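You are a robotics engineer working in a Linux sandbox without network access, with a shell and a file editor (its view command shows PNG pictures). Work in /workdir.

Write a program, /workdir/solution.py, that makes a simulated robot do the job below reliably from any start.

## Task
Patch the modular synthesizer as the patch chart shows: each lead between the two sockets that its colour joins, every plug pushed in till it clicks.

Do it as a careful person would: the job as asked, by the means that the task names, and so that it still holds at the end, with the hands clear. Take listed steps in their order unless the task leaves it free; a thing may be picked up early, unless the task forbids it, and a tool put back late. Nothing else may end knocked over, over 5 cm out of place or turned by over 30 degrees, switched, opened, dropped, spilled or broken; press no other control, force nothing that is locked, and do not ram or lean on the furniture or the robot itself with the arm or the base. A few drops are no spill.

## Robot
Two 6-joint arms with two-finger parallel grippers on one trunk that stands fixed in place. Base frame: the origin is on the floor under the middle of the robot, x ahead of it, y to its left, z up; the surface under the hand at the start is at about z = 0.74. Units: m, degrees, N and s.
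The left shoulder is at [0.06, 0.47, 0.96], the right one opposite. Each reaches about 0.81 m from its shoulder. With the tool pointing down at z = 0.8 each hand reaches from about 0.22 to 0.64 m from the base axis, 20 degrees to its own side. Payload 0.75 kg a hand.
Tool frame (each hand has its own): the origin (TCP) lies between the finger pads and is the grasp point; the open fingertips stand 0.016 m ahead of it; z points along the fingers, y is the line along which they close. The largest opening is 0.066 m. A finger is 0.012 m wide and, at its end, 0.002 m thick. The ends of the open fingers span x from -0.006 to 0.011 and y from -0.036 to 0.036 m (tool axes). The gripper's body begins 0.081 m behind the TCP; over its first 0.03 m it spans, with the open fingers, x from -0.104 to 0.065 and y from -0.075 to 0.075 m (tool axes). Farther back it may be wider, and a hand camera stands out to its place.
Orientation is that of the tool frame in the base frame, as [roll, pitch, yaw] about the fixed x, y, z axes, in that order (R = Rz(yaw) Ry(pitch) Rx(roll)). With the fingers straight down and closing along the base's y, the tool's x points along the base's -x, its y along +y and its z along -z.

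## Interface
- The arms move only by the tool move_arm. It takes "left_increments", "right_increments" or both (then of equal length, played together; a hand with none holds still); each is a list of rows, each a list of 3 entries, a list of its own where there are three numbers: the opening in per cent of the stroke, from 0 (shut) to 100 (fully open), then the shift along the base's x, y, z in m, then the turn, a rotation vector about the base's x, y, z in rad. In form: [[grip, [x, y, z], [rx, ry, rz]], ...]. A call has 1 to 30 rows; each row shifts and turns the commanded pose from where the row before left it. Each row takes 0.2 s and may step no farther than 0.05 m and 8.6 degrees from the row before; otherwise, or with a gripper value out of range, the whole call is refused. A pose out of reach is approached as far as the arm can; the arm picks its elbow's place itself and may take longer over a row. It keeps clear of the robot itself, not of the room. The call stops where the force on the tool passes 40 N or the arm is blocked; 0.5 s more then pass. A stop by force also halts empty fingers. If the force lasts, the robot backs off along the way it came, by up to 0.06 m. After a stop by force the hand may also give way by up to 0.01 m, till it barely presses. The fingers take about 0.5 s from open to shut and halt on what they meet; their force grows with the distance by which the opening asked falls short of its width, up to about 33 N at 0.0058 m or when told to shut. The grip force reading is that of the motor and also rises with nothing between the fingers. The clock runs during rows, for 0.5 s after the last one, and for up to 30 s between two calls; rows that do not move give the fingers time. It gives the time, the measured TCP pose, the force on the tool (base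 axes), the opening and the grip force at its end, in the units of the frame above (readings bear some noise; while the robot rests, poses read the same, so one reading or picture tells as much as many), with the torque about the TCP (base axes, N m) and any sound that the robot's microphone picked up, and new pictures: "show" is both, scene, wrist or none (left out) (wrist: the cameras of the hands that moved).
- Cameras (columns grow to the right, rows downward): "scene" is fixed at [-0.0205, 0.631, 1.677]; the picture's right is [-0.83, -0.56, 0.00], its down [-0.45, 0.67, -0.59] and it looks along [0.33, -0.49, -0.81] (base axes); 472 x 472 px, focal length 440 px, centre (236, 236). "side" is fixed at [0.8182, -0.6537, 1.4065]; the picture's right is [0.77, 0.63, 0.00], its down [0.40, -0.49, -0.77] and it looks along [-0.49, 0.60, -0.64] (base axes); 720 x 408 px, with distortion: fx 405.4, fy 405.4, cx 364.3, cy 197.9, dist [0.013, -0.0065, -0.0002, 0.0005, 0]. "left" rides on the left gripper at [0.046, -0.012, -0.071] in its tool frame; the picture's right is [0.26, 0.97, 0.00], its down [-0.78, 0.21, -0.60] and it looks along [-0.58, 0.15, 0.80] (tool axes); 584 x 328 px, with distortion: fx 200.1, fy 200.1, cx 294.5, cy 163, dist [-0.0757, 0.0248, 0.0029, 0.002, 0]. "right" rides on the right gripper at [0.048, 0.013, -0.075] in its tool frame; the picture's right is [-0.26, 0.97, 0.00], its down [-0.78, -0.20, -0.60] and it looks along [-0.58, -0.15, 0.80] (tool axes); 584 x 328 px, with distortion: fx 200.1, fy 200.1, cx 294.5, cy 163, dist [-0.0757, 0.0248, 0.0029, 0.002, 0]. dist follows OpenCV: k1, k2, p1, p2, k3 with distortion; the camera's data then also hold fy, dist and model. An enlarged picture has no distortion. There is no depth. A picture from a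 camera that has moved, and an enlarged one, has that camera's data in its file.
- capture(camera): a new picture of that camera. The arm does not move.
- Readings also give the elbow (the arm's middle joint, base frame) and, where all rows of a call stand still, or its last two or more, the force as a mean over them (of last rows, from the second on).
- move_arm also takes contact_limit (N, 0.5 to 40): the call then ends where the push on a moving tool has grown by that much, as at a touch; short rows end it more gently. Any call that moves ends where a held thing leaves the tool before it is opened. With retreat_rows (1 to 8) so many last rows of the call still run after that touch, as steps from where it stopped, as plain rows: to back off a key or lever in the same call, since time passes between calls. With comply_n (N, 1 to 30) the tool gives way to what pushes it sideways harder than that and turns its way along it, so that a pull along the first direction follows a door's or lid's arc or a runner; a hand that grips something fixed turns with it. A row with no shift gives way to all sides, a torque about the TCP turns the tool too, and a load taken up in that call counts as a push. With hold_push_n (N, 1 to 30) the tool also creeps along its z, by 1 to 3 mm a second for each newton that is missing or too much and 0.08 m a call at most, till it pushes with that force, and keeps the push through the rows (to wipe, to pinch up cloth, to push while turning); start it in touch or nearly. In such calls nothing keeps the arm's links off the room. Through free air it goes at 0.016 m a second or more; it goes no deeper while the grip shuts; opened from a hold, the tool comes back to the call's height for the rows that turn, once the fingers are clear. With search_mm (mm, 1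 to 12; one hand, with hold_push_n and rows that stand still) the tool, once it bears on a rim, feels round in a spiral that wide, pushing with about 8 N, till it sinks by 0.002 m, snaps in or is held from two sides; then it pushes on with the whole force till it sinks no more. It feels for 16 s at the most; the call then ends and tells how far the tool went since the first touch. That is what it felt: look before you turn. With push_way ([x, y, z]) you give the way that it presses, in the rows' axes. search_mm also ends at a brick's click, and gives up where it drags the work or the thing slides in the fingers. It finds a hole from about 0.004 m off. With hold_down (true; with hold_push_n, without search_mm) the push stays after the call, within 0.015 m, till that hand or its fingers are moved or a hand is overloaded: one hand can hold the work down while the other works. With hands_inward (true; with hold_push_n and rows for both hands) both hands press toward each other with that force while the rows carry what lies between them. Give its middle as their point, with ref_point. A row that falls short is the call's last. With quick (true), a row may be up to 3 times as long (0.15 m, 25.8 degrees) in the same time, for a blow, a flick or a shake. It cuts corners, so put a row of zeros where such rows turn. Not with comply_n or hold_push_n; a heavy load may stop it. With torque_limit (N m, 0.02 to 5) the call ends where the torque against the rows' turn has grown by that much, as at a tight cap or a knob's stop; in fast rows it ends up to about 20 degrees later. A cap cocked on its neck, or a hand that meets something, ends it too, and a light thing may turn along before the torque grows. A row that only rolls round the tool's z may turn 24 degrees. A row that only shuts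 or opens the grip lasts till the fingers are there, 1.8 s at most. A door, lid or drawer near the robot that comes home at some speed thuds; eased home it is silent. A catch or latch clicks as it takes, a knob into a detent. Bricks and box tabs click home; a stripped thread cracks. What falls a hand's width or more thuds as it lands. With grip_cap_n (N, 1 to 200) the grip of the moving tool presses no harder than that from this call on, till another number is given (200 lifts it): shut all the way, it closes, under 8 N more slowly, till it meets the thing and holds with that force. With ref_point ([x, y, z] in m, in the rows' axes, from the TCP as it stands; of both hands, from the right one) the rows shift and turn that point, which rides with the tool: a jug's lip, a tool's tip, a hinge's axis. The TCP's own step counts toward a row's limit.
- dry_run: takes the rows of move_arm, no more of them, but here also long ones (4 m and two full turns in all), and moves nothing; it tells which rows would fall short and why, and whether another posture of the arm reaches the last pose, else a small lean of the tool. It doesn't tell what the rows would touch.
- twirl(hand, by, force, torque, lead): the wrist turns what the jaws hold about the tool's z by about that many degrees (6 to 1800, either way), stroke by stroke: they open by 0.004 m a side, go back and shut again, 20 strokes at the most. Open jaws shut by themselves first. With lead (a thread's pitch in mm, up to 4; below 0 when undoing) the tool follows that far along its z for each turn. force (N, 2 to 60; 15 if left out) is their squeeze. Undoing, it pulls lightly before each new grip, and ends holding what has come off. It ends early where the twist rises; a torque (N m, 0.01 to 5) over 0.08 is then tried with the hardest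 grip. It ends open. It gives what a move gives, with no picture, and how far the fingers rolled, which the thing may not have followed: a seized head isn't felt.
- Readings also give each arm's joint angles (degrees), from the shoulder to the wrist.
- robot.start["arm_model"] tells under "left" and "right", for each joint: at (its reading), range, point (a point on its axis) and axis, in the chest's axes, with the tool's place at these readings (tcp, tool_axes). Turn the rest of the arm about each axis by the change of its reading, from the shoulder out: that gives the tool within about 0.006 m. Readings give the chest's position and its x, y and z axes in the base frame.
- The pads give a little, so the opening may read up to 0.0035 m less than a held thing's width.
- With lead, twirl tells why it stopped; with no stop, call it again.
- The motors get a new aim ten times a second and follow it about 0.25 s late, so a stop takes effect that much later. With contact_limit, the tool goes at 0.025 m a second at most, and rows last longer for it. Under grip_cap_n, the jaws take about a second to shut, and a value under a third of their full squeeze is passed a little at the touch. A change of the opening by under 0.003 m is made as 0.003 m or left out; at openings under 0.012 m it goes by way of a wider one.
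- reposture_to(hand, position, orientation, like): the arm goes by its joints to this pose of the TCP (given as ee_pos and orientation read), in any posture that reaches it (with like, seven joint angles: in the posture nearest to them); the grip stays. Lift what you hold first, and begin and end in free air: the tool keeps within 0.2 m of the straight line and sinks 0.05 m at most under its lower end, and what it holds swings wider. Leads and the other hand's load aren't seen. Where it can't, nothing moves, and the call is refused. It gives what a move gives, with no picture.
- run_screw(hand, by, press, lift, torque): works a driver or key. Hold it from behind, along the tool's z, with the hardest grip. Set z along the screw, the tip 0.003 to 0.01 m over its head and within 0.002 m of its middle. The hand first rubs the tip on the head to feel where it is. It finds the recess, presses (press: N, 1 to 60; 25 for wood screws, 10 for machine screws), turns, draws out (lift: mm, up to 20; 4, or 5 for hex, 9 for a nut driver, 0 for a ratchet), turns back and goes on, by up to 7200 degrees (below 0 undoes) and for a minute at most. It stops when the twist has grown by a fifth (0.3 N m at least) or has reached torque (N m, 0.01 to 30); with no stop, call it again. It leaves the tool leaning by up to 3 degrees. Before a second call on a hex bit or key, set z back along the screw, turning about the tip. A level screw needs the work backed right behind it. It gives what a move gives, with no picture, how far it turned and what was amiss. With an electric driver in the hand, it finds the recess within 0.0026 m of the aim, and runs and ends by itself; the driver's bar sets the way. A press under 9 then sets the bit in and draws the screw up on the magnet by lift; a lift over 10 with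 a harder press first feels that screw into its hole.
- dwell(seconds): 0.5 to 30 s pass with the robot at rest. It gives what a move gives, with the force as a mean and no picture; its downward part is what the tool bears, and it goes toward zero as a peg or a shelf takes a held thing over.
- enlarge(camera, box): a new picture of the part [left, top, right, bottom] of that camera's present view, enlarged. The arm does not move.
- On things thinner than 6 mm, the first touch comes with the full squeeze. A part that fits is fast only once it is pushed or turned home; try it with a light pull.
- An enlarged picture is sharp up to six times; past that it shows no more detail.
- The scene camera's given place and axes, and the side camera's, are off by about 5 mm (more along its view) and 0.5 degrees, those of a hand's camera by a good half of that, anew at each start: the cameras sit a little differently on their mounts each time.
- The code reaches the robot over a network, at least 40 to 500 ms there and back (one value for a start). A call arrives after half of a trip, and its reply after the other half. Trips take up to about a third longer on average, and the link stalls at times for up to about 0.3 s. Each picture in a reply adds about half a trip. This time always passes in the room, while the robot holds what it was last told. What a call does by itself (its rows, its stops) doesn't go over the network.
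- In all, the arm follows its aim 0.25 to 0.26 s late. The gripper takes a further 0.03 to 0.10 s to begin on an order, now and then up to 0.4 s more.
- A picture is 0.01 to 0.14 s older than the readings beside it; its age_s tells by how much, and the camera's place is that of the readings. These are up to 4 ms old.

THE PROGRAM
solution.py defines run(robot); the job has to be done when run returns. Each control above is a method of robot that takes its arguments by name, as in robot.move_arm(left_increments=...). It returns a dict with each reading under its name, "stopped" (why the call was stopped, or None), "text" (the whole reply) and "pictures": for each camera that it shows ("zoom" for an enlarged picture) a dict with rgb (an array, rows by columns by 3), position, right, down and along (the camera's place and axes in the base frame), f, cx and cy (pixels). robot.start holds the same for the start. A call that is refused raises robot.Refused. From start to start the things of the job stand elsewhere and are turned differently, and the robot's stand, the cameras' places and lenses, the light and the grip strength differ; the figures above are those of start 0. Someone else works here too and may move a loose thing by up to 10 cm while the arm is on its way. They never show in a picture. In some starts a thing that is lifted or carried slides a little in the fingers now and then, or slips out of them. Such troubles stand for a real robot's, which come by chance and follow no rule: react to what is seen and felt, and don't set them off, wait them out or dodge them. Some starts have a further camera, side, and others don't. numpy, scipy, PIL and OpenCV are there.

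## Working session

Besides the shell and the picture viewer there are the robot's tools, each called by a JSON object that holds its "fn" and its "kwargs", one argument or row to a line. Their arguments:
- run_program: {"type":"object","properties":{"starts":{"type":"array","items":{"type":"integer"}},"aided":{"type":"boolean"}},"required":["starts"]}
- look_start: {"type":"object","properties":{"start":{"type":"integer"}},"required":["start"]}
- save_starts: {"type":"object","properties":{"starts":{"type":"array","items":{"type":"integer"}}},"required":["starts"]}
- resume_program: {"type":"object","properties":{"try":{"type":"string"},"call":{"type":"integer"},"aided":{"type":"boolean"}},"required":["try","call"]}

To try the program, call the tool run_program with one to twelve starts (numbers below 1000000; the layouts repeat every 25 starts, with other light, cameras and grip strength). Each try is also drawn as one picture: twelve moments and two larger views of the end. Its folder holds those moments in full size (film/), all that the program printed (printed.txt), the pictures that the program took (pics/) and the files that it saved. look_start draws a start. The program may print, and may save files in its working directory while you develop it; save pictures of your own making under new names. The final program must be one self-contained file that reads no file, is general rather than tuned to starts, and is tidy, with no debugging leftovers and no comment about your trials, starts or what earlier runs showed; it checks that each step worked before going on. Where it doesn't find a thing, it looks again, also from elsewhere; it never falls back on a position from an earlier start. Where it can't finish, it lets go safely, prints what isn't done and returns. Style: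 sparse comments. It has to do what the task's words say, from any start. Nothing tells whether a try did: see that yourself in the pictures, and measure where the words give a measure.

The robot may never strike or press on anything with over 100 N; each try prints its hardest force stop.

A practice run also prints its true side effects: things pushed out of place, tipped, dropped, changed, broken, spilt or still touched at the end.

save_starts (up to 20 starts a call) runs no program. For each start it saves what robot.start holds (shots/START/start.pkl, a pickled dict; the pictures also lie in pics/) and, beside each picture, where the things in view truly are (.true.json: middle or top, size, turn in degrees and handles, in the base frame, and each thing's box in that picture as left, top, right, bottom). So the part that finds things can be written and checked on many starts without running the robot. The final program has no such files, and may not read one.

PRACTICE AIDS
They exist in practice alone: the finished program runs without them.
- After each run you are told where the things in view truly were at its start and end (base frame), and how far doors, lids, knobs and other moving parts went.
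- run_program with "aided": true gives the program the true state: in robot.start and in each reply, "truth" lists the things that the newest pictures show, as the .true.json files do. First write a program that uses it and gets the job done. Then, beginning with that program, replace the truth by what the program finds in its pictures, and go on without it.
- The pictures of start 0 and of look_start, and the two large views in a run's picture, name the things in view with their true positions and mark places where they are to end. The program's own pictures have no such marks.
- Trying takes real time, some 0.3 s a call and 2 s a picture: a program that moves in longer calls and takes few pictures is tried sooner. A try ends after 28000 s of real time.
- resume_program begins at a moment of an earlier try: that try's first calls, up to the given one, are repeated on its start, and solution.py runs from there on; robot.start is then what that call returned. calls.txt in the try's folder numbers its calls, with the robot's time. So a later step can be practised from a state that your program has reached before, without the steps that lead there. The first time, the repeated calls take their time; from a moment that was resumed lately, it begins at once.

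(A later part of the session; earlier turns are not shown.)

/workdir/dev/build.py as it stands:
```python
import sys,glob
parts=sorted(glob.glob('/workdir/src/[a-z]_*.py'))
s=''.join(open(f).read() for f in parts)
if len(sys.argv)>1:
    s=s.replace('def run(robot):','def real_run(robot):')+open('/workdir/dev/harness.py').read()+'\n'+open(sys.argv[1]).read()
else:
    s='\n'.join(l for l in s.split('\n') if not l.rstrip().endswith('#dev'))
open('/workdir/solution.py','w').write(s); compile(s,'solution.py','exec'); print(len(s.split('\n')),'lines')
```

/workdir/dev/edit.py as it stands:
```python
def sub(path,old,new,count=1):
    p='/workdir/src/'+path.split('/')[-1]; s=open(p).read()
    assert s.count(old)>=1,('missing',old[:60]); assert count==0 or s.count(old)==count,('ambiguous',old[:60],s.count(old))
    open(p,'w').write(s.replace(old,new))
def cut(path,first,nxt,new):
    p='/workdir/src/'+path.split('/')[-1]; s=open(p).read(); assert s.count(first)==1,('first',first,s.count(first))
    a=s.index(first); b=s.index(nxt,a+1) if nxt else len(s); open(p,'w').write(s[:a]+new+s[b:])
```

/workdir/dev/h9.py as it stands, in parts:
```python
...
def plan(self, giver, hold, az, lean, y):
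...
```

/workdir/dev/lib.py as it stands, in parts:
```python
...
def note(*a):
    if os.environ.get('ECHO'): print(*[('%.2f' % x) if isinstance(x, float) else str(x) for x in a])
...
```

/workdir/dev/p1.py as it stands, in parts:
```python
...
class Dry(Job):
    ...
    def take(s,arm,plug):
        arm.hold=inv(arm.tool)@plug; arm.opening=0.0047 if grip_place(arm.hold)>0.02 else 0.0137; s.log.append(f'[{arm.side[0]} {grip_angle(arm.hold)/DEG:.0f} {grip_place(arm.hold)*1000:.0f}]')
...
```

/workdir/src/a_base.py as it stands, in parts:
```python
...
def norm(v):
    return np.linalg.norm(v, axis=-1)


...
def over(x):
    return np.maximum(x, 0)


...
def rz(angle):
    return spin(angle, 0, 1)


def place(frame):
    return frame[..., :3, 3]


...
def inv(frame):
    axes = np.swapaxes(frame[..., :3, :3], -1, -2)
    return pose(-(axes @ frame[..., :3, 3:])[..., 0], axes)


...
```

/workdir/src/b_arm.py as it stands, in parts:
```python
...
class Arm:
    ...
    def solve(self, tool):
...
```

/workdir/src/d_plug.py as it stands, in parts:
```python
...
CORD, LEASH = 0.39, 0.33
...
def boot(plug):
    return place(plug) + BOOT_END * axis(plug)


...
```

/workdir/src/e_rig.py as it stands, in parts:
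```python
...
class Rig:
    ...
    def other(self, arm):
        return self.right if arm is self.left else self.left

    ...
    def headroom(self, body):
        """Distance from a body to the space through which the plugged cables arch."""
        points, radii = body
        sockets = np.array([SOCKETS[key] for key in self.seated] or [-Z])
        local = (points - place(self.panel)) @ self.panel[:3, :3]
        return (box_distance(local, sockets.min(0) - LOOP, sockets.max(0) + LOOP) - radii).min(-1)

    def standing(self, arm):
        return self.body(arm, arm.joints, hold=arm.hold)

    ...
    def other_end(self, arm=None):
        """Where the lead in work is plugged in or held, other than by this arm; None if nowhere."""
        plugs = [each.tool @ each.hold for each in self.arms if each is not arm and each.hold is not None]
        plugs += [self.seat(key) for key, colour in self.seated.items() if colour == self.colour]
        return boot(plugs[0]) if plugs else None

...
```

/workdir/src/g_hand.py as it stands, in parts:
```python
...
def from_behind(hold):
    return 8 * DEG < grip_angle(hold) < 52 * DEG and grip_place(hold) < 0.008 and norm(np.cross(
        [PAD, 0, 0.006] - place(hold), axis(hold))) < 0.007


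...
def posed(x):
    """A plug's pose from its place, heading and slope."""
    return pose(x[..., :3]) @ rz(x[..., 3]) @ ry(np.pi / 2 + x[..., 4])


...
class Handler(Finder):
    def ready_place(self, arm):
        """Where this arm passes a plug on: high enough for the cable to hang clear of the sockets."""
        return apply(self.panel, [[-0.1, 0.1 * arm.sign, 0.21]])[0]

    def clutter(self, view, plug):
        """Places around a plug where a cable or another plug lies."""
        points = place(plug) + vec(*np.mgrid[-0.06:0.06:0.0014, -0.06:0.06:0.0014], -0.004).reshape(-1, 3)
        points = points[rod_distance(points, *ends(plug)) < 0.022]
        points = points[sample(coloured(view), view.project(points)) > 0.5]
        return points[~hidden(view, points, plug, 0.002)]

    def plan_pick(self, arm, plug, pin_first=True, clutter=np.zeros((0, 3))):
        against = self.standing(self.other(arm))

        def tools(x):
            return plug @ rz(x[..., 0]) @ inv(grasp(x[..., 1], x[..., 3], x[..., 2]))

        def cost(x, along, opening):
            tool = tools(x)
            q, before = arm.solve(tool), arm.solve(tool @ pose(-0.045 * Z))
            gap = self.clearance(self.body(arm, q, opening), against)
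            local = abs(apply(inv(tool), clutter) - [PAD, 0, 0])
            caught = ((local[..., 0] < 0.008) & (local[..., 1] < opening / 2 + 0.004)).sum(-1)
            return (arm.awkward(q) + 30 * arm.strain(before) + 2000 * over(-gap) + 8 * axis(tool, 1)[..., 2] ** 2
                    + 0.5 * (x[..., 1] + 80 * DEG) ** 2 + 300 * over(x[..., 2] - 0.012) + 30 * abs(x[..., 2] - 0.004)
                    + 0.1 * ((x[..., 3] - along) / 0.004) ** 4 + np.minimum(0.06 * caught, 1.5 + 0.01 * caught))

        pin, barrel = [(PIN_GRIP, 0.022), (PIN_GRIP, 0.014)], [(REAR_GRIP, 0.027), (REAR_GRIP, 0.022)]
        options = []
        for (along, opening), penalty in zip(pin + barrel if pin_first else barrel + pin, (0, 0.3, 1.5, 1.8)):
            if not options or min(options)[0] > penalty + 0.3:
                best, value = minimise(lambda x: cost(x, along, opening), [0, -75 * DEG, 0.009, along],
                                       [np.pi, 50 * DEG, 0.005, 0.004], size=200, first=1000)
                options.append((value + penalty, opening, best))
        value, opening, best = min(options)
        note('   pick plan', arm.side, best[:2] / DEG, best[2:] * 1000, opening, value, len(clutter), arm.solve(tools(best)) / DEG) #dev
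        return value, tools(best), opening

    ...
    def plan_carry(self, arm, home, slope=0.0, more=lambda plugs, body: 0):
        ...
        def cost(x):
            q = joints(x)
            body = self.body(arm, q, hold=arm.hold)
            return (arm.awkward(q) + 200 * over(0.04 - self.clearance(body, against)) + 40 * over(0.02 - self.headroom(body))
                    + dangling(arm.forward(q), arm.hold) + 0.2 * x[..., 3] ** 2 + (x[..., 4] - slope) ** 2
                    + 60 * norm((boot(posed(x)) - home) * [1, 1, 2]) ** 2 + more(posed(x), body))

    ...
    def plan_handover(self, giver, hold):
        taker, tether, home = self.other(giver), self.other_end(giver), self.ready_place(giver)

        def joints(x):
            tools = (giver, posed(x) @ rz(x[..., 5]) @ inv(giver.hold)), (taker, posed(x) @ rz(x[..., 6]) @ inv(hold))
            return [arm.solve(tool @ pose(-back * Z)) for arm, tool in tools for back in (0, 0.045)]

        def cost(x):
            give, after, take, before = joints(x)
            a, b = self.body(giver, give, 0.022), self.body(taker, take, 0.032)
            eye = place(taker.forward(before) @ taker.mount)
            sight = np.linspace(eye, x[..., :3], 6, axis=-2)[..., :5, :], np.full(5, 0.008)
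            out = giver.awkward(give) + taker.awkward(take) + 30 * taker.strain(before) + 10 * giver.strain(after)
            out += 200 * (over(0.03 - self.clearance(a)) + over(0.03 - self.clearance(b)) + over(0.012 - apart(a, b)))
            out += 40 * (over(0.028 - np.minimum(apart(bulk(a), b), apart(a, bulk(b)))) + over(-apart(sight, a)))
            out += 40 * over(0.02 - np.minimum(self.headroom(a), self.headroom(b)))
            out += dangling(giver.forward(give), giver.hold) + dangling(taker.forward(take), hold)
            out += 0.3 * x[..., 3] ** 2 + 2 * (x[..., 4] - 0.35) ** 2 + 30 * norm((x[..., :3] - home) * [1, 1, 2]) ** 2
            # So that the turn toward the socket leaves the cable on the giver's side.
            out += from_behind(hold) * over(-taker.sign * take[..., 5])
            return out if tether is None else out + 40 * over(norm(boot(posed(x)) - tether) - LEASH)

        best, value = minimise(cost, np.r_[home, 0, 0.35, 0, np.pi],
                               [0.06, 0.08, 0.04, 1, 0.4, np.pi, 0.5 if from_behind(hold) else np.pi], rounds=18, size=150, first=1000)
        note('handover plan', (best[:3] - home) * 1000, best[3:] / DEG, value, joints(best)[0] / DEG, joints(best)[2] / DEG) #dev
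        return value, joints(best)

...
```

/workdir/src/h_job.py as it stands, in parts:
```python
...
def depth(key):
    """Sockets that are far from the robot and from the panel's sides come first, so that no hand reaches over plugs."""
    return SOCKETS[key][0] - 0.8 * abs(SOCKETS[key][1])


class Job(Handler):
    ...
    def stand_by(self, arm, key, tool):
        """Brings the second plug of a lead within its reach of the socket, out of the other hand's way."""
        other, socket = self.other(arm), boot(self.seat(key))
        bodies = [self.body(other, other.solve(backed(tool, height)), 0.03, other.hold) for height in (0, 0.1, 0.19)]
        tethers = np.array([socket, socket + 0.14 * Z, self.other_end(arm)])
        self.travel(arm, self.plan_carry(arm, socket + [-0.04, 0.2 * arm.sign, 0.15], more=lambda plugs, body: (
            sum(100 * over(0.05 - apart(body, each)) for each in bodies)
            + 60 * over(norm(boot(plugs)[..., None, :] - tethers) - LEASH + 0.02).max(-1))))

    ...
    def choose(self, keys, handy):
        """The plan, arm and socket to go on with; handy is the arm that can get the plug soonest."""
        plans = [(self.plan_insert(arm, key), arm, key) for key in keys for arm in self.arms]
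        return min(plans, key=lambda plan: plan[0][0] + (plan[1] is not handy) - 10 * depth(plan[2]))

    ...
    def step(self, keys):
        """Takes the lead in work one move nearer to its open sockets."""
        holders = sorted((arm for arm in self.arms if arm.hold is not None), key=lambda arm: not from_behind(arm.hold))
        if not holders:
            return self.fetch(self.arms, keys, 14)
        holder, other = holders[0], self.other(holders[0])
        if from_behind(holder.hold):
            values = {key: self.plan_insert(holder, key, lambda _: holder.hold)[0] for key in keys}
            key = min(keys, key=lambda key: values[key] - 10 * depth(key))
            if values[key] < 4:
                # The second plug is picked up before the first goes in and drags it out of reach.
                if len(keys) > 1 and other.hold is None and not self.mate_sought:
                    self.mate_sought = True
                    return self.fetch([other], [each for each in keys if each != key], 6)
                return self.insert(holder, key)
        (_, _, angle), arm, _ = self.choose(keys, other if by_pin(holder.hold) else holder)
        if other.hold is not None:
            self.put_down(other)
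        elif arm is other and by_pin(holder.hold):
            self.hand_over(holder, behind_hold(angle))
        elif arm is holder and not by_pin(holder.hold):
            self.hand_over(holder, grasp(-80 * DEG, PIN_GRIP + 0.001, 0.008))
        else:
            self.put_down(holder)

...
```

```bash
                self.guarded(self.glide, arm, backed(arm.tool, 0.09))
        for arm in self.arms:
            if arm.hold is not None and (start_over or arm.unsure):
                self.put_down(arm)

    def patch_lead(self, colour):
        self.colour, self.mate_sought, troubles, pending = colour, False, 0, False
        for _ in range(24):
            if self.time > MOST_TIME:
                raise GiveUp('it takes too long')
            keys = [key for key in self.patch[colour] if key not in self.seated]
            loose = [key for key in self.patch[colour] if key in self.unclicked]
            try:
                if pending:
                    self.recover(troubles % 3 == 0)
                    pending = False
                if troubles >= MOST_TROUBLES or not keys + loose:
                    break
                checkpoint(self) #dev
                self.drive_home(loose[0]) if loose else self.step(keys)
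            except Failed as trouble:
                print('%s lead: %s' % (colour, trouble))
                note('TROUBLE', trouble) #dev
                snap(self, place(self.panel), 0.5) #dev
                troubles, pending = troubles + 1, True
                if troubles > MOST_TROUBLES + 1:
                    break
        self.empty_hands()

    def empty_hands(self):
        for arm in self.arms:
            if arm.hold is not None:
                try:
                    self.put_down(arm)
                except Failed:
                    arm.hold = None
                    self.set_grip(arm, 0.026)

    def review(self):
        """Looks whether each plug still stands home in its socket."""
        for arm in self.arms:
            self.park(self.other(arm))
            arm.grip, point = STROKE, apply(self.panel, [[-0.02, 0.05 * arm.sign, 0.02]])[0]
            for swing, tilt in ((0, 40), (-25, 25)):
                azimuth = np.arctan2(*(point - arm.shoulder)[1::-1]) + swing * DEG * arm.sign
                view = self.look(arm, point, 0.25, azimuth=azimuth, tilt=tilt * DEG)
                rings = find_rings(view, self.panel, (0.08, 0.17))
                note('review', [key for key in SOCKETS if len(rings) and norm(rings - SOCKETS[key]).min() < 0.003]) #dev
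                for key in [key for key in self.seated if SOCKETS[key][1] * arm.sign > -0.01]:
                    self.standing_plug(arm, key)

    def missing(self):
        return [colour for colour, keys in self.patch.items() if any(key not in self.seated or key in self.unclicked for key in keys)]

    def work(self):
        self.calibrate()
        self.patch = self.read_chart()
        for _ in range(2):
            for colour in sorted(self.missing(), key=lambda colour: sorted(-depth(key) for key in self.patch[colour])):
                self.patch_lead(colour)
            self.review()
            if not self.missing():
                break

    def finish(self):
        self.empty_hands()
        for arm in self.arms:
            self.park(arm)


def run(robot):
    job = Job(robot)
    for stage in (job.work, job.finish):
        try:
            stage()
        except (Failed, GiveUp) as trouble:
            print('Stopped: %s.' % trouble)
    missing = job.missing() if job.patch else list(COLOURS)
    print('Not patched: %s.' % ', '.join(missing) if missing else 'All leads are patched.')
EOF
cd dev; python3 - <<'EOF'
from edit import *
sub('e_rig.py','''    def set_grip(self, arm, opening):''','''    def guarded(self, move, arm, goal):
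        """Whether a move got through with no cable holding the hand back; friction stops it too, but not twice in a place."""
        stop = np.zeros(3)
        for _ in range(8):
            try:
                move(arm, goal, contact_limit=GUARD)
                return True
            except Stopped:
                note('guard', arm.side, place(arm.tool) * 1000, arm.wrench[:3]) #dev
                if norm(place(arm.tool) - stop) < 0.015:
                    break
                stop = place(arm.tool)
        return False

    def set_grip(self, arm, opening):''')
sub('e_rig.py','''LOOP = np.array([0.12, 0.12, 0.105])''','''# How far plugged cables arch beyond their sockets, and the pull that tells of a caught one.
LOOP, GUARD = np.array([0.12, 0.12, 0.105]), 7''')
sub('d_plug.py','''def barrels(view, colour, height):''','''def cable_on(view, ring, plug):
    """The way across a cable that lies on a ring, and its distance from the ring's middle; None if there is none."""
    steps = vec(*np.mgrid[-0.016:0.0161:0.0008, -0.016:0.0161:0.0008], 0).reshape(-1, 3)
    steps = steps[(norm(steps) < 0.016) & ~hidden(view, place(ring) + steps, plug, 0.0018)]
    band = abs(norm(steps) - 0.0062) < 0.0016
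    if band.sum() < 40:
        return None
    rgb = sample(blur(view.rgb, 0.8), view.project(place(ring) + steps))
    tint = chroma(rgb)
    white = tint[band][np.argsort(-rgb[band].min(1))[:20]].mean()
    odd = tint[band & (abs(tint - white) > 0.55)]
    if len(odd) < 4:
        return None
    cable = steps[abs(tint - odd[abs(odd[:, None] - odd).sum(1).argmin()]) < 0.5]
    across = np.r_[np.linalg.eigh(np.cov(cable[:, :2].T, bias=True))[1][:, 0], 0]
    offset = cable.mean(0) @ across
    return (across, offset) if offset > 0 else (-across, -offset)


def barrels(view, colour, height):''')
EOF
cat > p1.py <<'EOF'
from lay import *
import time
# offline dry check of the planners and the step logic on the layouts
class Dry(Job):
    def follow(s,arm,path,*a,**k):
        b=s.body(arm,path,hold=arm.hold); g=s.clearance(b,s.standing(s.other(arm))); h=s.headroom(b)
        if g.min()<0.004 or (h.min()<-0.005 and min(h[0],h[-1])>0): s.log.append(f'{arm.side[0]}{g.min()*1000:.0f}/{h.min()*1000:.0f}')
        t=s.other_end(arm)
        if t is not None and arm.hold is not None:
            r=norm(boot(arm.forward(path)@arm.hold)-t).max()
            if r>0.345 and r>0.01: s.log.append(f'T{r*1000:.0f}')
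        arm.reading=path[-1]-arm.offset; arm.opening=arm.grip if arm.hold is None else arm.opening; return {}
    def set_grip(s,arm,o): arm.grip=arm.opening=o
    def take(s,arm,plug):
        arm.hold=inv(arm.tool)@plug; arm.opening=0.0047 if grip_place(arm.hold)>0.02 else 0.0137; s.log.append(f'[{arm.side[0]} {grip_angle(arm.hold)/DEG:.0f} {grip_place(arm.hold)*1000:.0f}]')
    def inspect(s,*a): pass
    def zoom(s,*a): pass
    def view(s,*a): pass
    def panel_moved(s,*a): return False
    def clutter(s,*a): return np.zeros((0,3))
    def locate(s,v,c,g): return s.target,1
    def find(s,arms,views=0):
        s.hints[s.colour]=[place(p) for p in s.P[s.colour]]; return list(s.P[s.colour]),s.left.lens
    def pick(s,arm,plug,by_pin):
        s.target=plug; Job.pick(s,arm,plug,by_pin); s.P[s.colour]=[p for p in s.P[s.colour] if p is not plug]
    def hoist(s,arm,view):
        Job.hoist(s,arm,view); p=s.hints[s.colour][0]; d=unit((p-s.ready_place(arm))*[1,1,0])
        s.P[s.colour]=[facing(p-0.048*d+0.003*Z,d)]
    def put_down(s,arm):
        h=arm.hold; s.log.append('PUTDOWN'); Job.put_down(s,arm); s.P[s.colour].append(facing([*s.hints[s.colour][-1][:2],s.table+BARREL_RADIUS],X))
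    def enter(s,arm,key): s.log.append(str(key).replace(' ','')); return nearest_roll(s.seat(key),arm.hold,arm.tool)
    def press(s,arm,home,*a): arm.reading=arm.solve(home)-arm.offset; s.clicks+=1; return 0
    def relax(s,arm): pass
    def plan_handover(s,g,h):
        r=Job.plan_handover(s,g,h)
        if r[0]>0.8: s.log.append(f'H{r[0]:.1f}')
        return r
import lib; lib.fit_plug=lambda v,c,model,*a: (model(np.zeros(5)),2); lib.snap=lambda *a:0; lib.checkpoint=lambda *a:0
PATCH={'blue':[(1,2),(2,0)],'red':[(0,0),(1,0)],'yellow':[(0,1),(3,0)],'green':[(2,2),(4,0)],'orange':[(3,1),(4,1)]}
def dry(s):
    J,P,_=layout(s); J.__class__=Dry; J.P=P; J.patch=PATCH; return J
if __name__=='__main__':
  for s in map(int,sys.argv[1:]):
    J=dry(s); print('layout',s,place(J.panel),round(np.arctan2(J.panel[1,0],J.panel[0,0])/DEG))
    for c in PATCH:
        if len(J.P.get(c,[]))<2: J.seated.update({k:c for k in PATCH[c]}); continue
        J.log=[]; t=time.time(); J.patch_lead(c); print('  ',c[0],round(time.time()-t),' '.join(J.log),flush=True)
EOF
export OMP_NUM_THREADS=1 OPENBLAS_NUM_THREADS=1; ECHO=1 python3 p1.py 0 2>&1 | grep -vE '^ +(pick|miss)' | sed 's/  */ /g' | cut -c1-200 | head -40
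```

```text
layout 0 [0.43 0.03 0.8 ] -5
insert plan left (1, 2) [21.83 22.52] 0.06 [-54.54 36.79 93.28 20. 31.33 -43.11]
insert plan right (1, 2) [-66.71 25.01] 0.00 [61.78 64.45 41.71 -0.06 48.83 0.14]
insert plan left (2, 0) [43.34 25. ] 0.00 [-48.58 52.51 64.81 0.13 37.67 -0.28]
insert plan right (2, 0) [-56.89 25.01] 0.00 [51.67 60.76 48.91 0.11 45.32 -0.24]
close [ 540.25 -306.85 747. ] 739.00 [0.87 0.48 0. ] 1 plan 0.15 22.00
carry right [ 515.33 -320.67 1255.5 ] [-8.94 -7.4 -1.47] [ -2.31 -49.77 12.84] 0.02 [17.19 18.89 34.85 -3.03 72.4 13.24]
clear place [ 429. -343. 743.] 0.60 0.59999996
carry right [ 429. -343. 1199.5] [ 0.31 -0.31 -0.08] [ 0.74 -45.07 13.21] 0.00 [16.36 0.01 67.39 1.56 63.11 10.35]
insert plan left (1, 2) [21.87 22.52] 0.06 [-54.53 36.78 93.29 19.99 31.31 -43.06]
insert plan right (1, 2) [-66.66 25. ] 0.00 [61.78 64.46 41.69 -0.09 48.85 0.22]
insert plan left (2, 0) [43.65 25.02] 0.00 [-48.53 52.51 64.83 -0.11 37.65 0.24]
insert plan right (2, 0) [-56.85 25. ] 0.00 [51.68 60.77 48.89 0.08 45.34 -0.17]
handover plan [ 3.28 6.39 -4.43] [ 3.27 19.81 24.98 178.95] 0.27 [42.82 38.08 57.09 29.62 81.49 41.01] [-78.03 53.29 35.71 44.72 84.11 95.91]
taker sees [0. 0. 0.] [0. 0. 0.] 2
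insert plan left (1, 2) [-77.96 25.01] 0.08 [-44.49 36.97 93.82 -28.5 31.89 58.69]
insert plan left (2, 0) [-110.56 25.01] 0.00 [-48.56 52.51 64.83 0.06 37.65 -0.12]
insert plan left (1, 2) [21.85 22.5 ] 0.06 [-54.53 36.79 93.27 19.96 31.34 -43.04]
insert plan right (1, 2) [-66.79 24.99] 0.00 [61.77 64.46 41.68 -0.01 48.86 0.02]
close [ 411.66 -298.24 746. ] 739.00 [ 0.36 -0.93 0. ] 1 plan 0.23 22.00
carry right [ 401.37 -271.66 959. ] [ 0. -0.45 -0.07] [1.82 0. 3.06] 0.00 [24.85 30.38 70.5 2.94 78.01 22.44]
insert plan left (1, 2) [-77.99 25.01] 0.08 [-44.49 36.96 93.83 -28.49 31.88 58.64]
insert plan left (2, 0) [-110.49 25. ] 0.00 [-48.55 52.51 64.83 -0. 37.65 0. ]
insert plan left (2, 0) [-110.71 25.03] 0.00 [-48.58 52.51 64.83 0.17 37.65 -0.36]
carry right [ 411.76 -173.91 996.5 ] [ 0.2 -0.26 -0.03] [ 2.95 -0.15 3.04] 0.01 [34.59 42.92 43.07 2.58 92.35 31.77]
rebound 0.00 7
insert plan left (1, 2) [68.75 22.55] 0.06 [-46.27 36.77 93.33 -19.99 31.24 42.97]
insert plan right (1, 2) [-66.98 25. ] 0.00 [61.74 64.46 41.69 0.11 48.85 -0.25]
handover plan [-1.58 -4.41 -0.09] [ -1.18 20.67 19.35 179.38] 0.16 [42.49 38.73 54.65 28.12 87.74 45.81] [-78.94 52.63 36.86 46.03 81.23 98.25]
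taker sees [0. 0. 0.] [0. 0. 0.] 2
insert plan left (1, 2) [-90.92 24.94] 0.05 [-46.21 36.8 93.27 -20.18 31.36 43.5 ]
insert plan left (1, 2) [-138.26 25. ] 0.05 [-54.56 36.79 93.29 20.11 31.32 -43.32]
rebound 0.00 7
 b 5 r-1/852 [r -87 34] r2/857 [l 25 -0] r-1/864 [r -90 33] r2/857 T357 (2,0) l4/-94 [l 23 -0] (1,2) l4/-94
insert plan left (0, 0) [41.43 22.48] 0.04 [-36.25 40.29 86.93 -7.6 30.85 16. ]
insert plan right (0, 0) [-62.45 48.96] 5.38 [57.22 79.24 21.99 0.27 29.81 -0.36]
insert plan left (1, 0) [38.6 23.8] 0.01 [-43.53 45.6 77.51 -0.08 33.09 0.17]
insert plan right (1, 0) [-73.2 30.94] 0.18 [ 52.41 73.75 25.2 10.27 51.51 -20.03]
close [ 474.07 -247.78 747. ] 739.00 [ 0.99 -0.12 0. ] 1 plan 0.16 22.00
carry right [ 445.79 -244.31 1255.5 ] [-0.49 -0.09 -0.05] [ 0.66 -45.31 21.49] 0.00 [26.96 16.98 35.61 1.71 77.2 17.83]
```

```bash
cd /workdir/dev; export OMP_NUM_THREADS=1 OPENBLAS_NUM_THREADS=1; sed -i 's/if g.min()<0.004 or/if g.min()<-0.004 or/; s/if r>0.345 and r>0.01/if r>0.35 and r>norm(boot(arm.tool@arm.hold)-t)+0.005/' p1.py
(python3 p1.py 1 2 3 4 5 6 7 8 9 10 11 12 > /tmp/a.txt 2>&1 &  python3 p1.py 13 14 15 16 17 18 19 20 21 22 23 24 > /tmp/b.txt 2>&1; wait); cat /tmp/a.txt /tmp/b.txt | sed -E 's/\[([lr]) -?[0-9]+ (3[0-9])\]/\1p/g; s/\[([lr]) ([0-9]+) -?0\]/\1\2/g; s/^ +([a-z]) [0-9]+/\1/' | tr '\n' '|' | sed 's/|layout/\nL/g' | cut -c1-330
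```

```text
layout 1 [ 0.5  -0.07  0.8 ] 9|b rp H1.0 [l 37 -1] rp (2,0) l25 (1,2)|r rp l25 rp (1,0) l25 (0,0)|y lp r25 lp (3,0) r25 (0,1)|g lp r23 lp (2,2) r24 (4,0)|o lp r24 lp (3,1) r22 (4,1)
L 2 [ 0.46 -0.    0.8 ] 5|b rp l25 rp (2,0) l23 (1,2)|r rp l25 rp (1,0) l23 (0,0)|y lp r25 lp (3,0) [r 34 -1] (0,1)|g lp r25 lp (2,2) r24 (4,0)|o lp r24 lp (3,1) r22 (4,1)
L 3 [ 0.42 -0.08  0.8 ] 7|b rp l26 rp (2,0) l25 (1,2)|r rp l25 rp (1,0) l24 (0,0)|y lp r22 lp (3,0) r25 (0,1)|g lp r22 lp (2,2) r23 (4,0)|o lp r23 lp (3,1) r23 (4,1)
L 4 [ 0.43 -0.09  0.8 ] -1|b rp [l 31 -1] rp (2,0) l25 (1,2)|r rp l25 rp (1,0) l25 (0,0)|y lp r22 lp (3,0) r25 (0,1)|g lp r23 lp (2,2) r23 (4,0)|orange lead: the plug cannot be passed on as the left hand holds it|o [l -52 29] H4.0 PUTDOWN lp r23 lp (3,1) r23 (4,1)
L 5 [ 0.5  -0.01  0.8 ] 13|b rp H1.4 l27 rp (2,0) l25 (1,2)|r rp l25 rp (1,0) l24 (0,0)|y lp H2.3 r25 lp (3,0) [r 34 -1] (0,1)|g lp r25 lp (2,2) r25 (4,0)|o lp r25 lp (3,1) r24 (4,1)
L 6 [0.48 0.11 0.8 ] 6|blue lead: the plug cannot be passed on as the right hand holds it|b rp H2.9 PUTDOWN rp l25 rp (2,0) l23 (1,2)|r rp l23 rp (1,0) l23 (0,0)|y lp [r 30 -1] [l -90 -9] (3,0) rp l23 (0,1)|g lp r27 lp (2,2) r25 (4,0)|o lp r25 lp (3,1) r25 (4,1)
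L 7 [ 0.5  -0.05  0.8 ] -15|b rp [l 33 -1] rp (2,0) l25 (1,2)|red lead: the plug cannot be passed on as the right hand holds it|r rp H3.9 PUTDOWN rp l26 rp (1,0) l25 (0,0)|y lp H2.4 r25 lp (3,0) [r 39 -1] (0,1)|g lp r25 lp (2,2) r22 (4,0)|o lp r23 lp (3,1) r23 (4,1)
L 8 [ 0.52 -0.1   0.8 ] 12|blue lead: the blue plug cannot be reached|b [r -87 -8] lp H0.8 r25 (2,0) rp T380 l25 (1,2)|r rp H1.0 [l 31 -1] rp (1,0) l25 (0,0)|y lp r25 lp (3,0) r25 (0,1)|g lp r23 lp (2,2) r25 (4,0)|o lp r23 lp (3,1) r23 (4,1)
L 9 [ 0.52 -0.11  0.8 ] 5|blue lead: the blue plug cannot be reached|b [r -87 -9] lp r25 (2,0) rp T369 l25 (1,2)|r rp H1.4 [l 33 -1] rp (1,0) l25 (0,0)|y lp r25 lp (3,0) r25 (0,1)|g lp r23 lp (2,2) r24 (4,0)|o lp r23 lp (3,1) r22 (4,1)
L 10 [ 0.51 -0.    0.8 ] 0|b rp l26 rp (2,0) l24 (1,2)|r rp l25 rp (1,0) l25 (0,0)|y lp r25 [l -93 -8] (3,0) rp l24 (0,1)|g lp r25 lp (2,2) r25 (4,0)|o lp r25 lp (3,1) r24 (4,1)
L 11 [0.45 0.01 0.8 ] 5|b rp l25 rp (2,0) l22 (1,2)|r rp l24 rp (1,0) l22 (0,0)|y lp r25 lp (3,0) [r 36 -1] (0,1)|g lp r25 lp (2,2) r24 (4,0)|o lp r24 lp (3,1) r23 (4,1)
L 12 [0.5  0.05 0.8 ] -3|b rp l25 rp (2,0) l22 (1,2)|r rp l25 rp (1,0) l24 (0,0)|y lp H1.4 r25 [l -92 -10] (3,0) rp l22 (0,1)|g lp r25 lp (2,2) r25 (4,0)|o lp r25 lp (3,1) r25 (4,1)
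L 13 [0.48 0.11 0.8 ] -5|b rp l25 rp (2,0) l23 (1,2)|r rp l23 rp (1,0) l22 (0,0)|y lp H1.0 r27 [l -92 -9] (3,0) rp l23 (0,1)|g lp H0.9 [r 29 -1] lp (2,2) r25 (4,0)|o lp r25 lp (3,1) r25 (4,1)
L 14 [ 0.46 -0.1   0.8 ] 16|b rp H1.0 [l 34 -1] rp (2,0) l25 (1,2)|r rp l25 rp (1,0) l25 (0,0)|y lp r23 lp (3,0) r25 (0,1)|g lp r23 lp (2,2) r23 (4,0)|o lp r22 lp (3,1) r23 (4,1)
L 15 [0.47 0.04 0.8 ] 15|b rp l25 rp (2,0) l23 (1,2)|r rp l24 rp (1,0) l23 (0,0)|y lp r25 lp (3,0) [r 40 -1] (0,1)|g lp r25 lp (2,2) r25 (4,0)|o lp r25 lp (3,1) r25 (4,1)
L 16 [0.53 0.06 0.8 ] 4|b rp H0.8 l25 rp (2,0) l23 (1,2)|r rp H1.0 l25 rp (1,0) l24 (0,0)|y lp [r 30 -1] [l -91 -9] (3,0) rp l23 (0,1)|g lp r26 lp (2,2) r25 (4,0)|o lp r25 lp (3,1) r25 (4,1)
L 17 [ 0.44 -0.11  0.8 ] -13|b rp H1.1 [l 35 -1] rp (2,0) l25 (1,2)|r rp l26 rp (1,0) l25 (0,0)|y lp r22 lp (3,0) r25 (0,1)|g lp r22 lp (2,2) r23 (4,0)|o lp r23 lp (3,1) r23 (4,1)
L 18 [0.5  0.01 0.8 ] -13|b rp l25 rp (2,0) l24 (1,2)|r rp l25 rp (1,0) l25 (0,0)|y lp r25 [l -89 -10] (3,0) rp l24 (0,1)|g lp r25 lp (2,2) r24 (4,0)|o lp r25 lp (3,1) r23 (4,1)
L 19 [ 0.47 -0.01  0.8 ] -16|b rp l25 rp (2,0) l23 (1,2)|r rp l25 rp (1,0) l25 (0,0)|y lp r25 [l -91 -9] (3,0) rp l24 (0,1)|g lp r25 lp (2,2) r22 (4,0)|o lp r24 lp (3,1) r22 (4,1)
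L 20 [0.5  0.05 0.8 ] -5|b rp H2.2 l25 rp (2,0) l22 (1,2)|r rp l25 rp (1,0) l24 (0,0)|y lp r25 [l -93 -8] (3,0) rp l22 (0,1)|green lead: the plug cannot be passed on as the left hand holds it|g lp H3.1 PUTDOWN lp r25 lp (2,2) r25 (4,0)|o lp r25 lp (3,1) r24 (4,1)
L 21 [ 0.43 -0.1   0.8 ] 21|b rp H0.8 [l 30 -1] rp (2,0) l25 (1,2)|r rp l25 rp (1,0) l24 (0,0)|y lp r23 lp (3,0) r25 (0,1)|g lp r23 lp (2,2) r22 (4,0)|o lp r23 lp (3,1) r22 (4,1)
L 22 [0.48 0.01 0.8 ] -7|b rp l25 rp (2,0) l23 (1,2)|r rp l25 rp (1,0) l25 (0,0)|y lp r25 [l -93 -9] (3,0) rp l23 (0,1)|g lp r25 lp (2,2) r24 (4,0)|o lp r25 lp (3,1) r23 (4,1)
L 23 [ 0.5  -0.08  0.8 ] 6|b rp H1.0 [l 38 -1] rp (2,0) l25 (1,2)|r rp l26 rp (1,0) l25 (0,0)|y lp r25 lp (3,0) r25 (0,1)|g lp r23 lp (2,2) r23 (4,0)|o lp H0.9 r23 lp (3,1) r23 (4,1)
L 24 [ 0.44 -0.09  0.8 ] -5|b rp [l 32 -1] rp (2,0) l25 (1,2)|r rp l25 rp (1,0) l25 (0,0)|y lp r22 lp (3,0) r25 (0,1)|g lp r23 lp (2,2) r23 (4,0)|o lp r22 lp (3,1) r23 (4,1)|
```

```bash
cd /workdir/dev; python3 - <<'EOF'
from edit import *
sub('h_job.py','- 10 * depth(plan[2]))','- 5 * depth(plan[2]))')
sub('h_job.py','values[key] - 10 * depth(key))','values[key] - 5 * depth(key))')
sub('h_job.py','''                if len(keys) > 1 and other.hold is None and not self.mate_sought:
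''','''                near = any(other.sign * (hint - place(self.panel))[1] > 0 for hint in self.hints[self.colour])
                if len(keys) > 1 and other.hold is None and near and not self.mate_sought:
''')
sub('h_job.py','near = any(other','handy = any(other'); sub('h_job.py','and near and','and handy and')
sub('g_hand.py','''        against = self.standing(self.other(arm))

        def joints(x):
            return arm.solve(posed(x) @ rz(x[..., 5]) @ inv(arm.hold))
''','''        against = self.standing(self.other(arm))

        def joints(x):
            return arm.solve(posed(x) @ rz(x[..., 5]) @ inv(arm.hold))
''')
sub('g_hand.py','''* [1, 1, 2]) ** 2 + more(posed(x), body))''','''* [1, 1, 2]) ** 2 + 60 * self.stretch(arm, posed(x)) + more(posed(x), body))''')
sub('g_hand.py','''            out += from_behind(hold) * over(-taker.sign * take[..., 5])
            return out if tether is None else out + 40 * over(norm(boot(posed(x)) - tether) - LEASH)
''','''            return out + from_behind(hold) * over(-taker.sign * take[..., 5])
''')
sub('g_hand.py','''            out += 40 * over(0.02 - np.minimum(self.headroom(a), self.headroom(b)))
''','''            out += 40 * (over(0.02 - np.minimum(self.headroom(a), self.headroom(b))) + self.stretch(giver, posed(x)))
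''')
sub('g_hand.py','taker, tether, home = self.other(giver), self.other_end(giver), self.ready_place(giver)','taker, home = self.other(giver), self.ready_place(giver)')
sub('g_hand.py','''    def clutter(self, view, plug):''','''    def stretch(self, arm, plugs):
        """How far poses of an arm's plug would overdraw its lead."""
        tether = self.other_end(arm)
        return 0 if tether is None else over(norm(boot(plugs) - tether) - LEASH)

    def clutter(self, view, plug):''')
sub('h_job.py','''        tethers = np.array([socket, socket + 0.14 * Z, self.other_end(arm)])
''','')
sub('h_job.py','''            + 60 * over(norm(boot(plugs)[..., None, :] - tethers) - LEASH + 0.02).max(-1))))''','''            + 60 * over(norm(boot(plugs) - socket) - LEASH + 0.02))))''')
EOF
cat > x14.py <<'EOF'
def experiment(robot):
    real_run(robot); print('time',robot.time); note('DONE')
    p=robot.capture(camera='side' if 'side' in _CAMS else 'scene')
EOF
export OMP_NUM_THREADS=1 OPENBLAS_NUM_THREADS=1; python3 p1.py 8 9 | cut -c1-150; cd ..; python3 dev/build.py dev/x14.py
```

```text
layout 8 [ 0.52 -0.1   0.8 ] 12
   b 7 [r -86 35] [l 25 -0] [r -92 -9] (1,2) [l -80 35] [r 25 -0] (2,0)
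   r 7 [r -87 33] H1.0 [l 31 -1] [r -92 35] (1,0) [l 25 -0] (0,0)
   y 7 [l -85 34] [r 25 -0] [l -92 34] (3,0) [r 25 -0] (0,1)
   g 7 [l -88 33] [r 23 -0] [l -92 33] (2,2) [r 25 -0] (4,0)
   o 7 [l -87 34] [r 24 -0] [l -92 35] (3,1) [r 23 -0] (4,1)
layout 9 [ 0.52 -0.11  0.8 ] 5
   b 6 [r -84 33] [l 25 -0] [r -90 -8] (1,2) [l -80 35] [r 25 -0] (2,0)
   r 7 [r -86 35] H1.0 [l 33 -1] [r -91 35] (1,0) [l 25 -0] (0,0)
   y 7 [l -87 35] [r 25 -0] [l -91 33] (3,0) [r 25 -0] (0,1)
   g 6 [l -87 34] [r 23 -0] [l -92 34] (2,2) [r 24 -0] (4,0)
   o 7 [l -85 34] [r 23 -0] [l -93 34] (3,1) [r 22 -0] (4,1)
1912 lines
```

{"fn": "run_program", "kwargs": {
  "starts": [50,4,6,7],
  "aided": true
}}

```text
start 50: the program ran to its end; ended at 1386 s after 533 calls; force stops 0; side effects: none; picture: runs/019_start50/film.png
truly, at the start (base frame, m): red synthesizer lead middle [0.341, -0.21, 0.743]; red synthesizer plug middle [0.489, -0.205, 0.747], turned 83.0 degrees; red synthesizer plug middle [0.484, -0.249, 0.747], turned 83.0 degrees; yellow synthesizer lead middle [0.291, 0.439, 0.743]; yellow synthesizer plug middle [0.44, 0.432, 0.747], turned 79.0 degrees; yellow synthesizer plug middle [0.431, 0.389, 0.747], turned 79.0 degrees; blue synthesizer lead middle [0.431, -0.393, 0.743]; blue synthesizer plug middle [0.549, -0.302, 0.747], turned 119.0 degrees; blue synthesizer plug middle [0.57, -0.341, 0.747], turned 119.0 degrees; green synthesizer lead middle [0.381, 0.549, 0.743]; green synthesizer plug middle [0.529, 0.534, 0.747], turned 76.0 degrees; green synthesizer plug middle [0.518, 0.491, 0.747], turned 76.0 degrees; orange synthesizer lead middle [0.414, 0.32, 0.743]; orange synthesizer plug middle [0.561, 0.301, 0.747], turned 74.0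 degrees; orange synthesizer plug middle [0.549, 0.259, 0.747], turned 74.0 degrees; modular envelope knob middle [0.487, -0.044, 0.807], turned to -0.0 degrees (shut -135.0, open 135.0)
truly, at the end (base frame, m): red synthesizer lead middle [0.449, 0.051, 0.854]; red synthesizer plug middle [0.465, 0.157, 0.808], turned -12.0 degrees; red synthesizer plug middle [0.459, 0.092, 0.808], turned -159.0 degrees; yellow synthesizer lead middle [0.365, 0.065, 0.838]; yellow synthesizer plug middle [0.419, 0.162, 0.808], turned 167.0 degrees; yellow synthesizer plug middle [0.446, -0.04, 0.808], turned -16.0 degrees; blue synthesizer lead middle [0.364, 0.016, 0.827]; blue synthesizer plug middle [0.453, 0.026, 0.809], turned -170.0 degrees; blue synthesizer plug middle [0.367, 0.1, 0.808], turned 96.0 degrees; green synthesizer lead middle [0.457, 0.024, 0.858]; green synthesizer plug middle [0.44, -0.106, 0.808], turned 56.0 degrees; green synthesizer plug middle [0.361, 0.035, 0.808], turned -4.0 degrees; orange synthesizer lead middle [0.39, -0.001, 0.889]; orange synthesizer plug middle [0.394, -0.101, 0.808], turned 173.0 degrees; orange synthesizer plug middle [0.4, -0.036, 0.808], turned 149.0 degrees; modular keys knob middle [0.506, 0.153, 0.807], turned to -0.0 degrees (shut -135.0, open 135.0)
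truly, parts that move: modular envelope knob turns from -135 (shut) to 135 (open) degrees: -0 at the start, -0 to -0 on the way, -0 at the end; modular keys knob turns from -135 (shut) to 135 (open) degrees: -0 at the start, -0 to -0 on the way, -0 at the end; modular oscillator knob turns from -135 (shut) to 135 (open) degrees: -0 at the start, -0 to -0 on the way, -0 at the end; modular amplifier knob turns from -135 (shut) to 135 (open) degrees: -0 at the start, -0 to -0 on the way, -0 at the end; modular filter knob turns from -135 (shut) to 135 (open) degrees: -0 at the start, -0 to -0 on the way, 0 at the end
blue lead: the blue lead is caught
orange lead: the orange lead is caught
orange lead: the plug cannot be passed on as the left hand holds it
All leads are patched.
time 1385.3

start 4: the program ran to its end; ended at 1404 s after 699 calls; force stops 0; side effects: none; picture: runs/019_start4/film.png
truly, at the start (base frame, m): red synthesizer lead middle [0.423, -0.407, 0.743]; red synthesizer plug middle [0.563, -0.357, 0.747], turned 101.0 degrees; red synthesizer plug middle [0.571, -0.401, 0.747], turned 101.0 degrees; yellow synthesizer lead middle [0.438, 0.31, 0.743]; yellow synthesizer plug middle [0.584, 0.279, 0.747], turned 68.0 degrees; yellow synthesizer plug middle [0.567, 0.239, 0.747], turned 71.0 degrees; blue synthesizer lead middle [0.457, -0.542, 0.743]; blue synthesizer plug middle [0.591, -0.478, 0.747], turned 107.0 degrees; blue synthesizer plug middle [0.604, -0.52, 0.747], turned 107.0 degrees; green synthesizer lead middle [0.374, 0.301, 0.744]; green synthesizer plug middle [0.502, 0.373, 0.748], turned 106.0 degrees; green synthesizer plug middle [0.52, 0.334, 0.747], turned 108.0 degrees; orange synthesizer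 lead middle [0.494, 0.094, 0.743]; orange synthesizer plug middle [0.639, 0.079, 0.747], turned 82.0 degrees; orange synthesizer plug middle [0.633, 0.035, 0.747], turned 82.0 degrees; modular amplifier knob middle [0.495, -0.227, 0.807], turned to -0.0 degrees (shut -135.0, open 135.0)
truly, at the end (base frame, m): red synthesizer lead middle [0.392, 0.013, 0.838]; red synthesizer plug middle [0.459, 0.038, 0.808], turned -7.0 degrees; red synthesizer plug middle [0.457, -0.028, 0.809], turned -171.0 degrees; yellow synthesizer lead middle [0.369, -0.035, 0.858]; yellow synthesizer plug middle [0.413, 0.039, 0.808], turned 13.0 degrees; yellow synthesizer plug middle [0.455, -0.16, 0.808], turned 5.0 degrees; blue synthesizer lead middle [0.367, -0.127, 0.836]; blue synthesizer plug middle [0.456, -0.094, 0.808], turned -178.0 degrees; blue synthesizer plug middle [0.365, -0.026, 0.808], turned 56.0 degrees; green synthesizer lead middle [0.406, -0.203, 0.861]; green synthesizer plug middle [0.453, -0.226, 0.808], turned -19.0 degrees; green synthesizer plug middle [0.364, -0.092, 0.808], turned 179.0 degrees; orange synthesizer lead middle [0.477, 0.107, 0.754]; orange synthesizer plug middle [0.504, 0.267, 0.748], turned -13.0 degrees; orange synthesizer plug middle [0.627, 0.013, 0.747], turned -117.0 degrees; modular amplifier knob middle [0.495, -0.227, 0.807], turned to -0.0 degrees (shut -135.0, open 135.0)
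truly, parts that move: modular amplifier knob turns from -135 (shut) to 135 (open) degrees: -0 at the start, -0 to -0 on the way, -0 at the end; modular keys knob turns from -135 (shut) to 135 (open) degrees: -0 at the start, -0 to -0 on the way, -0 at the end; modular oscillator knob turns from -135 (shut) to 135 (open) degrees: -0 at the start, -0 to -0 on the way, -0 at the end; modular envelope knob turns from -135 (shut) to 135 (open) degrees: -0 at the start, -0 to -0 on the way, -0 at the end; modular filter knob turns from -135 (shut) to 135 (open) degrees: -0 at the start, -0 to -0 on the way, -0 at the end
yellow lead: the yellow lead is caught
yellow lead: the left hand missed the plug
green lead: the green lead is caught
green lead: the green lead is caught
orange lead: the orange lead is caught
orange lead: the left hand missed the plug
orange lead: the left hand missed the plug
orange lead: the left hand missed the plug
orange lead: the left hand missed the plug
orange lead: the left hand missed the plug
orange lead: the left hand missed the plug
orange lead: the left hand missed the plug
orange lead: the left hand missed the plug
orange lead: the left hand missed the plug
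orange lead: the left hand missed the plug
orange lead: the left hand missed the plug
Not patched: orange.
time 1403.3

start 6: the program ran to its end; ended at 1620 s after 655 calls; force stops 0; side effects: none; picture: runs/019_start6/film.png
truly, at the start (base frame, m): red synthesizer lead middle [0.3, -0.117, 0.743]; red synthesizer plug middle [0.445, -0.148, 0.747], turned 69.0 degrees; red synthesizer plug middle [0.429, -0.189, 0.747], turned 69.0 degrees; yellow synthesizer lead middle [0.401, 0.402, 0.743]; yellow synthesizer plug middle [0.529, 0.477, 0.747], turned 112.0 degrees; yellow synthesizer plug middle [0.546, 0.436, 0.747], turned 112.0 degrees; blue synthesizer lead middle [0.481, -0.075, 0.743]; blue synthesizer plug middle [0.621, -0.124, 0.747], turned 63.0 degrees; blue synthesizer plug middle [0.601, -0.163, 0.747], turned 63.0 degrees; green synthesizer lead middle [0.406, 0.649, 0.743]; green synthesizer plug middle [0.552, 0.621, 0.747], turned 70.0 degrees; green synthesizer plug middle [0.537, 0.579, 0.747], turned 70.0 degrees; orange synthesizer lead middle [0.3, 0.361, 0.744]; orange synthesizer plug middle [0.449, 0.368, 0.748], turned 86.0 degrees; orange synthesizer plug middle [0.444, 0.324, 0.747], turned 84.0 degrees; modular synthesizer middle [0.482, 0.107, 0.771], turned -84.0 degrees
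truly, at the end (base frame, m): red synthesizer lead middle [0.489, 0.132, 0.864]; red synthesizer plug middle [0.491, 0.24, 0.808], turned 5.0 degrees; red synthesizer plug middle [0.498, 0.174, 0.809], turned -164.0 degrees; yellow synthesizer lead middle [0.521, 0.191, 0.836]; yellow synthesizer plug middle [0.511, 0.043, 0.809], turned -14.0 degrees; yellow synthesizer plug middle [0.445, 0.236, 0.808], turned -170.0 degrees; blue synthesizer lead middle [0.412, -0.103, 0.755]; blue synthesizer plug middle [0.409, -0.267, 0.748], turned 129.0 degrees; blue synthesizer plug middle [0.417, -0.175, 0.75], turned -180.0 degrees; green synthesizer lead middle [0.505, 0.1, 0.867]; green synthesizer plug middle [0.517, -0.022, 0.808], turned 165.0 degrees; green synthesizer plug middle [0.413, 0.1, 0.808], turned -7.0 degrees; orange synthesizer lead middle [0.403, 0.019, 0.874]; orange synthesizer plug middle [0.465, 0.039, 0.808], turned -13.0 degrees; orange synthesizer plug middle [0.472, -0.027, 0.808], turned -156.0 degrees; modular keys knob middle [0.532, 0.244, 0.807], turned to 0.0 degrees (shut -135.0, open 135.0)
truly, parts that move: modular keys knob turns from -135 (shut) to 135 (open) degrees: -0 at the start, -0 to -0 on the way, 0 at the end; modular oscillator knob turns from -135 (shut) to 135 (open) degrees: -0 at the start, -0 to -0 on the way, 0 at the end; modular envelope knob turns from -135 (shut) to 135 (open) degrees: -0 at the start, -0 to -0 on the way, 0 at the end; modular amplifier knob turns from -135 (shut) to 135 (open) degrees: -0 at the start, -0 to -0 on the way, -0 at the end; modular filter knob turns from -135 (shut) to 135 (open) degrees: 0 at the start, 0 to 0 on the way, 0 at the end
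blue lead: the blue lead is caught
blue lead: the blue lead is caught
blue lead: the blue lead is caught
blue lead: the blue lead is caught
blue lead: the blue lead is caught
blue lead: the blue lead is caught
green lead: the green lead is caught
green lead: the green lead is caught
blue lead: the blue lead is caught
blue lead: the blue lead is caught
blue lead: the blue lead is caught
blue lead: the blue lead is caught
blue lead: the blue lead is caught
blue lead: the right arm fell short: stopped in row 26 (right hand): the held thing left the tool; the commanded pose is now the measured one
Not patched: blue.
time 1619.3

start 7: the program ran to its end; ended at 1836 s after 895 calls; force stops 0; side effects: none; picture: runs/019_start7/film.png
truly, at the start (base frame, m): red synthesizer lead middle [0.56, -0.203, 0.743]; red synthesizer plug middle [0.7, -0.25, 0.747], turned 63.0 degrees; red synthesizer plug middle [0.68, -0.29, 0.747], turned 63.0 degrees; yellow synthesizer lead middle [0.54, 0.215, 0.745]; yellow synthesizer plug middle [0.657, 0.302, 0.747], turned 114.0 degrees; yellow synthesizer plug middle [0.675, 0.261, 0.747], turned 114.0 degrees; blue synthesizer lead middle [0.319, -0.336, 0.742]; blue synthesizer plug middle [0.455, -0.395, 0.747], turned 59.0 degrees; blue synthesizer plug middle [0.432, -0.432, 0.747], turned 59.0 degrees; green synthesizer lead middle [0.372, 0.435, 0.743]; green synthesizer plug middle [0.521, 0.438, 0.747], turned 83.0 degrees; green synthesizer plug middle [0.515, 0.394, 0.747], turned 83.0 degrees; orange synthesizer lead middle [0.345, 0.312, 0.743]; orange synthesizer plug middle [0.474, 0.239, 0.747], turned 52.0 degrees; orange synthesizer plug middle [0.447, 0.204, 0.747], turned 52.0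 degrees; modular synthesizer middle [0.498, -0.048, 0.771], turned -105.0 degrees
truly, at the end (base frame, m): red synthesizer lead middle [0.515, -0.309, 0.755]; red synthesizer plug middle [0.612, -0.177, 0.747], turned -97.0 degrees; red synthesizer plug middle [0.407, -0.406, 0.748], turned 167.0 degrees; yellow synthesizer lead middle [0.478, 0.019, 0.823]; yellow synthesizer plug middle [0.502, -0.118, 0.808], turned 32.0 degrees; yellow synthesizer plug middle [0.508, 0.085, 0.808], turned 74.0 degrees; blue synthesizer lead middle [0.528, 0.047, 0.839]; blue synthesizer plug middle [0.519, -0.054, 0.808], turned 123.0 degrees; blue synthesizer plug middle [0.447, 0.033, 0.808], turned 128.0 degrees; green synthesizer lead middle [0.515, -0.05, 0.848]; green synthesizer plug middle [0.485, -0.182, 0.808], turned 47.0 degrees; green synthesizer plug middle [0.43, -0.03, 0.808], turned -7.0 degrees; orange synthesizer lead middle [0.491, -0.149, 0.832]; orange synthesizer plug middle [0.458, -0.106, 0.808], turned -4.0 degrees; orange synthesizer plug middle [0.441, -0.17, 0.811], turned 83.0 degrees; modular amplifier knob middle [0.525, -0.192, 0.807], turned to 0.0 degrees (shut -135.0, open 135.0)
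truly, parts that move: modular amplifier knob turns from -135 (shut) to 135 (open) degrees: -0 at the start, -0 to -0 on the way, 0 at the end; modular oscillator knob turns from -135 (shut) to 135 (open) degrees: -0 at the start, -0 to -0 on the way, 0 at the end; modular envelope knob turns from -135 (shut) to 135 (open) degrees: -0 at the start, -0 to -0 on the way, -0 at the end; modular keys knob turns from -135 (shut) to 135 (open) degrees: -0 at the start, -0 to -0 on the way, -0 at the end; modular filter knob turns from -135 (shut) to 135 (open) degrees: 0 at the start, 0 to 0 on the way, 0 at the end
blue lead: a straight move is out of reach
blue lead: a straight move is out of reach
blue lead: a straight move is out of reach
blue lead: a straight move is out of reach
blue lead: a straight move is out of reach
blue lead: a straight move is out of reach
blue lead: a straight move is out of reach
blue lead: a straight move is out of reach
red lead: the red lead is caught
red lead: the red lead is caught
red lead: the red lead is caught
red lead: the red lead is caught
red lead: the red lead is caught
red lead: the red lead is caught
yellow lead: the yellow lead is caught
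green lead: the green lead is caught
green lead: the left hand missed the plug
green lead: the left hand missed the plug
green lead: the left hand missed the plug
green lead: the left hand missed the plug
green lead: the left hand missed the plug
orange lead: the left hand missed the plug
orange lead: the orange lead is caught
orange lead: the orange lead is caught
orange lead: the left hand missed the plug
orange lead: the plug did not click
blue lead: the blue lead is caught
red lead: the red plug is not where it was
red lead: the red plug is not where it was
red lead: the red plug is not where it was
red lead: the red plug is not where it was
red lead: the red plug is not where it was
red lead: the red plug is not where it was
green lead: the green lead is caught
Not patched: red.
time 1836.2
```

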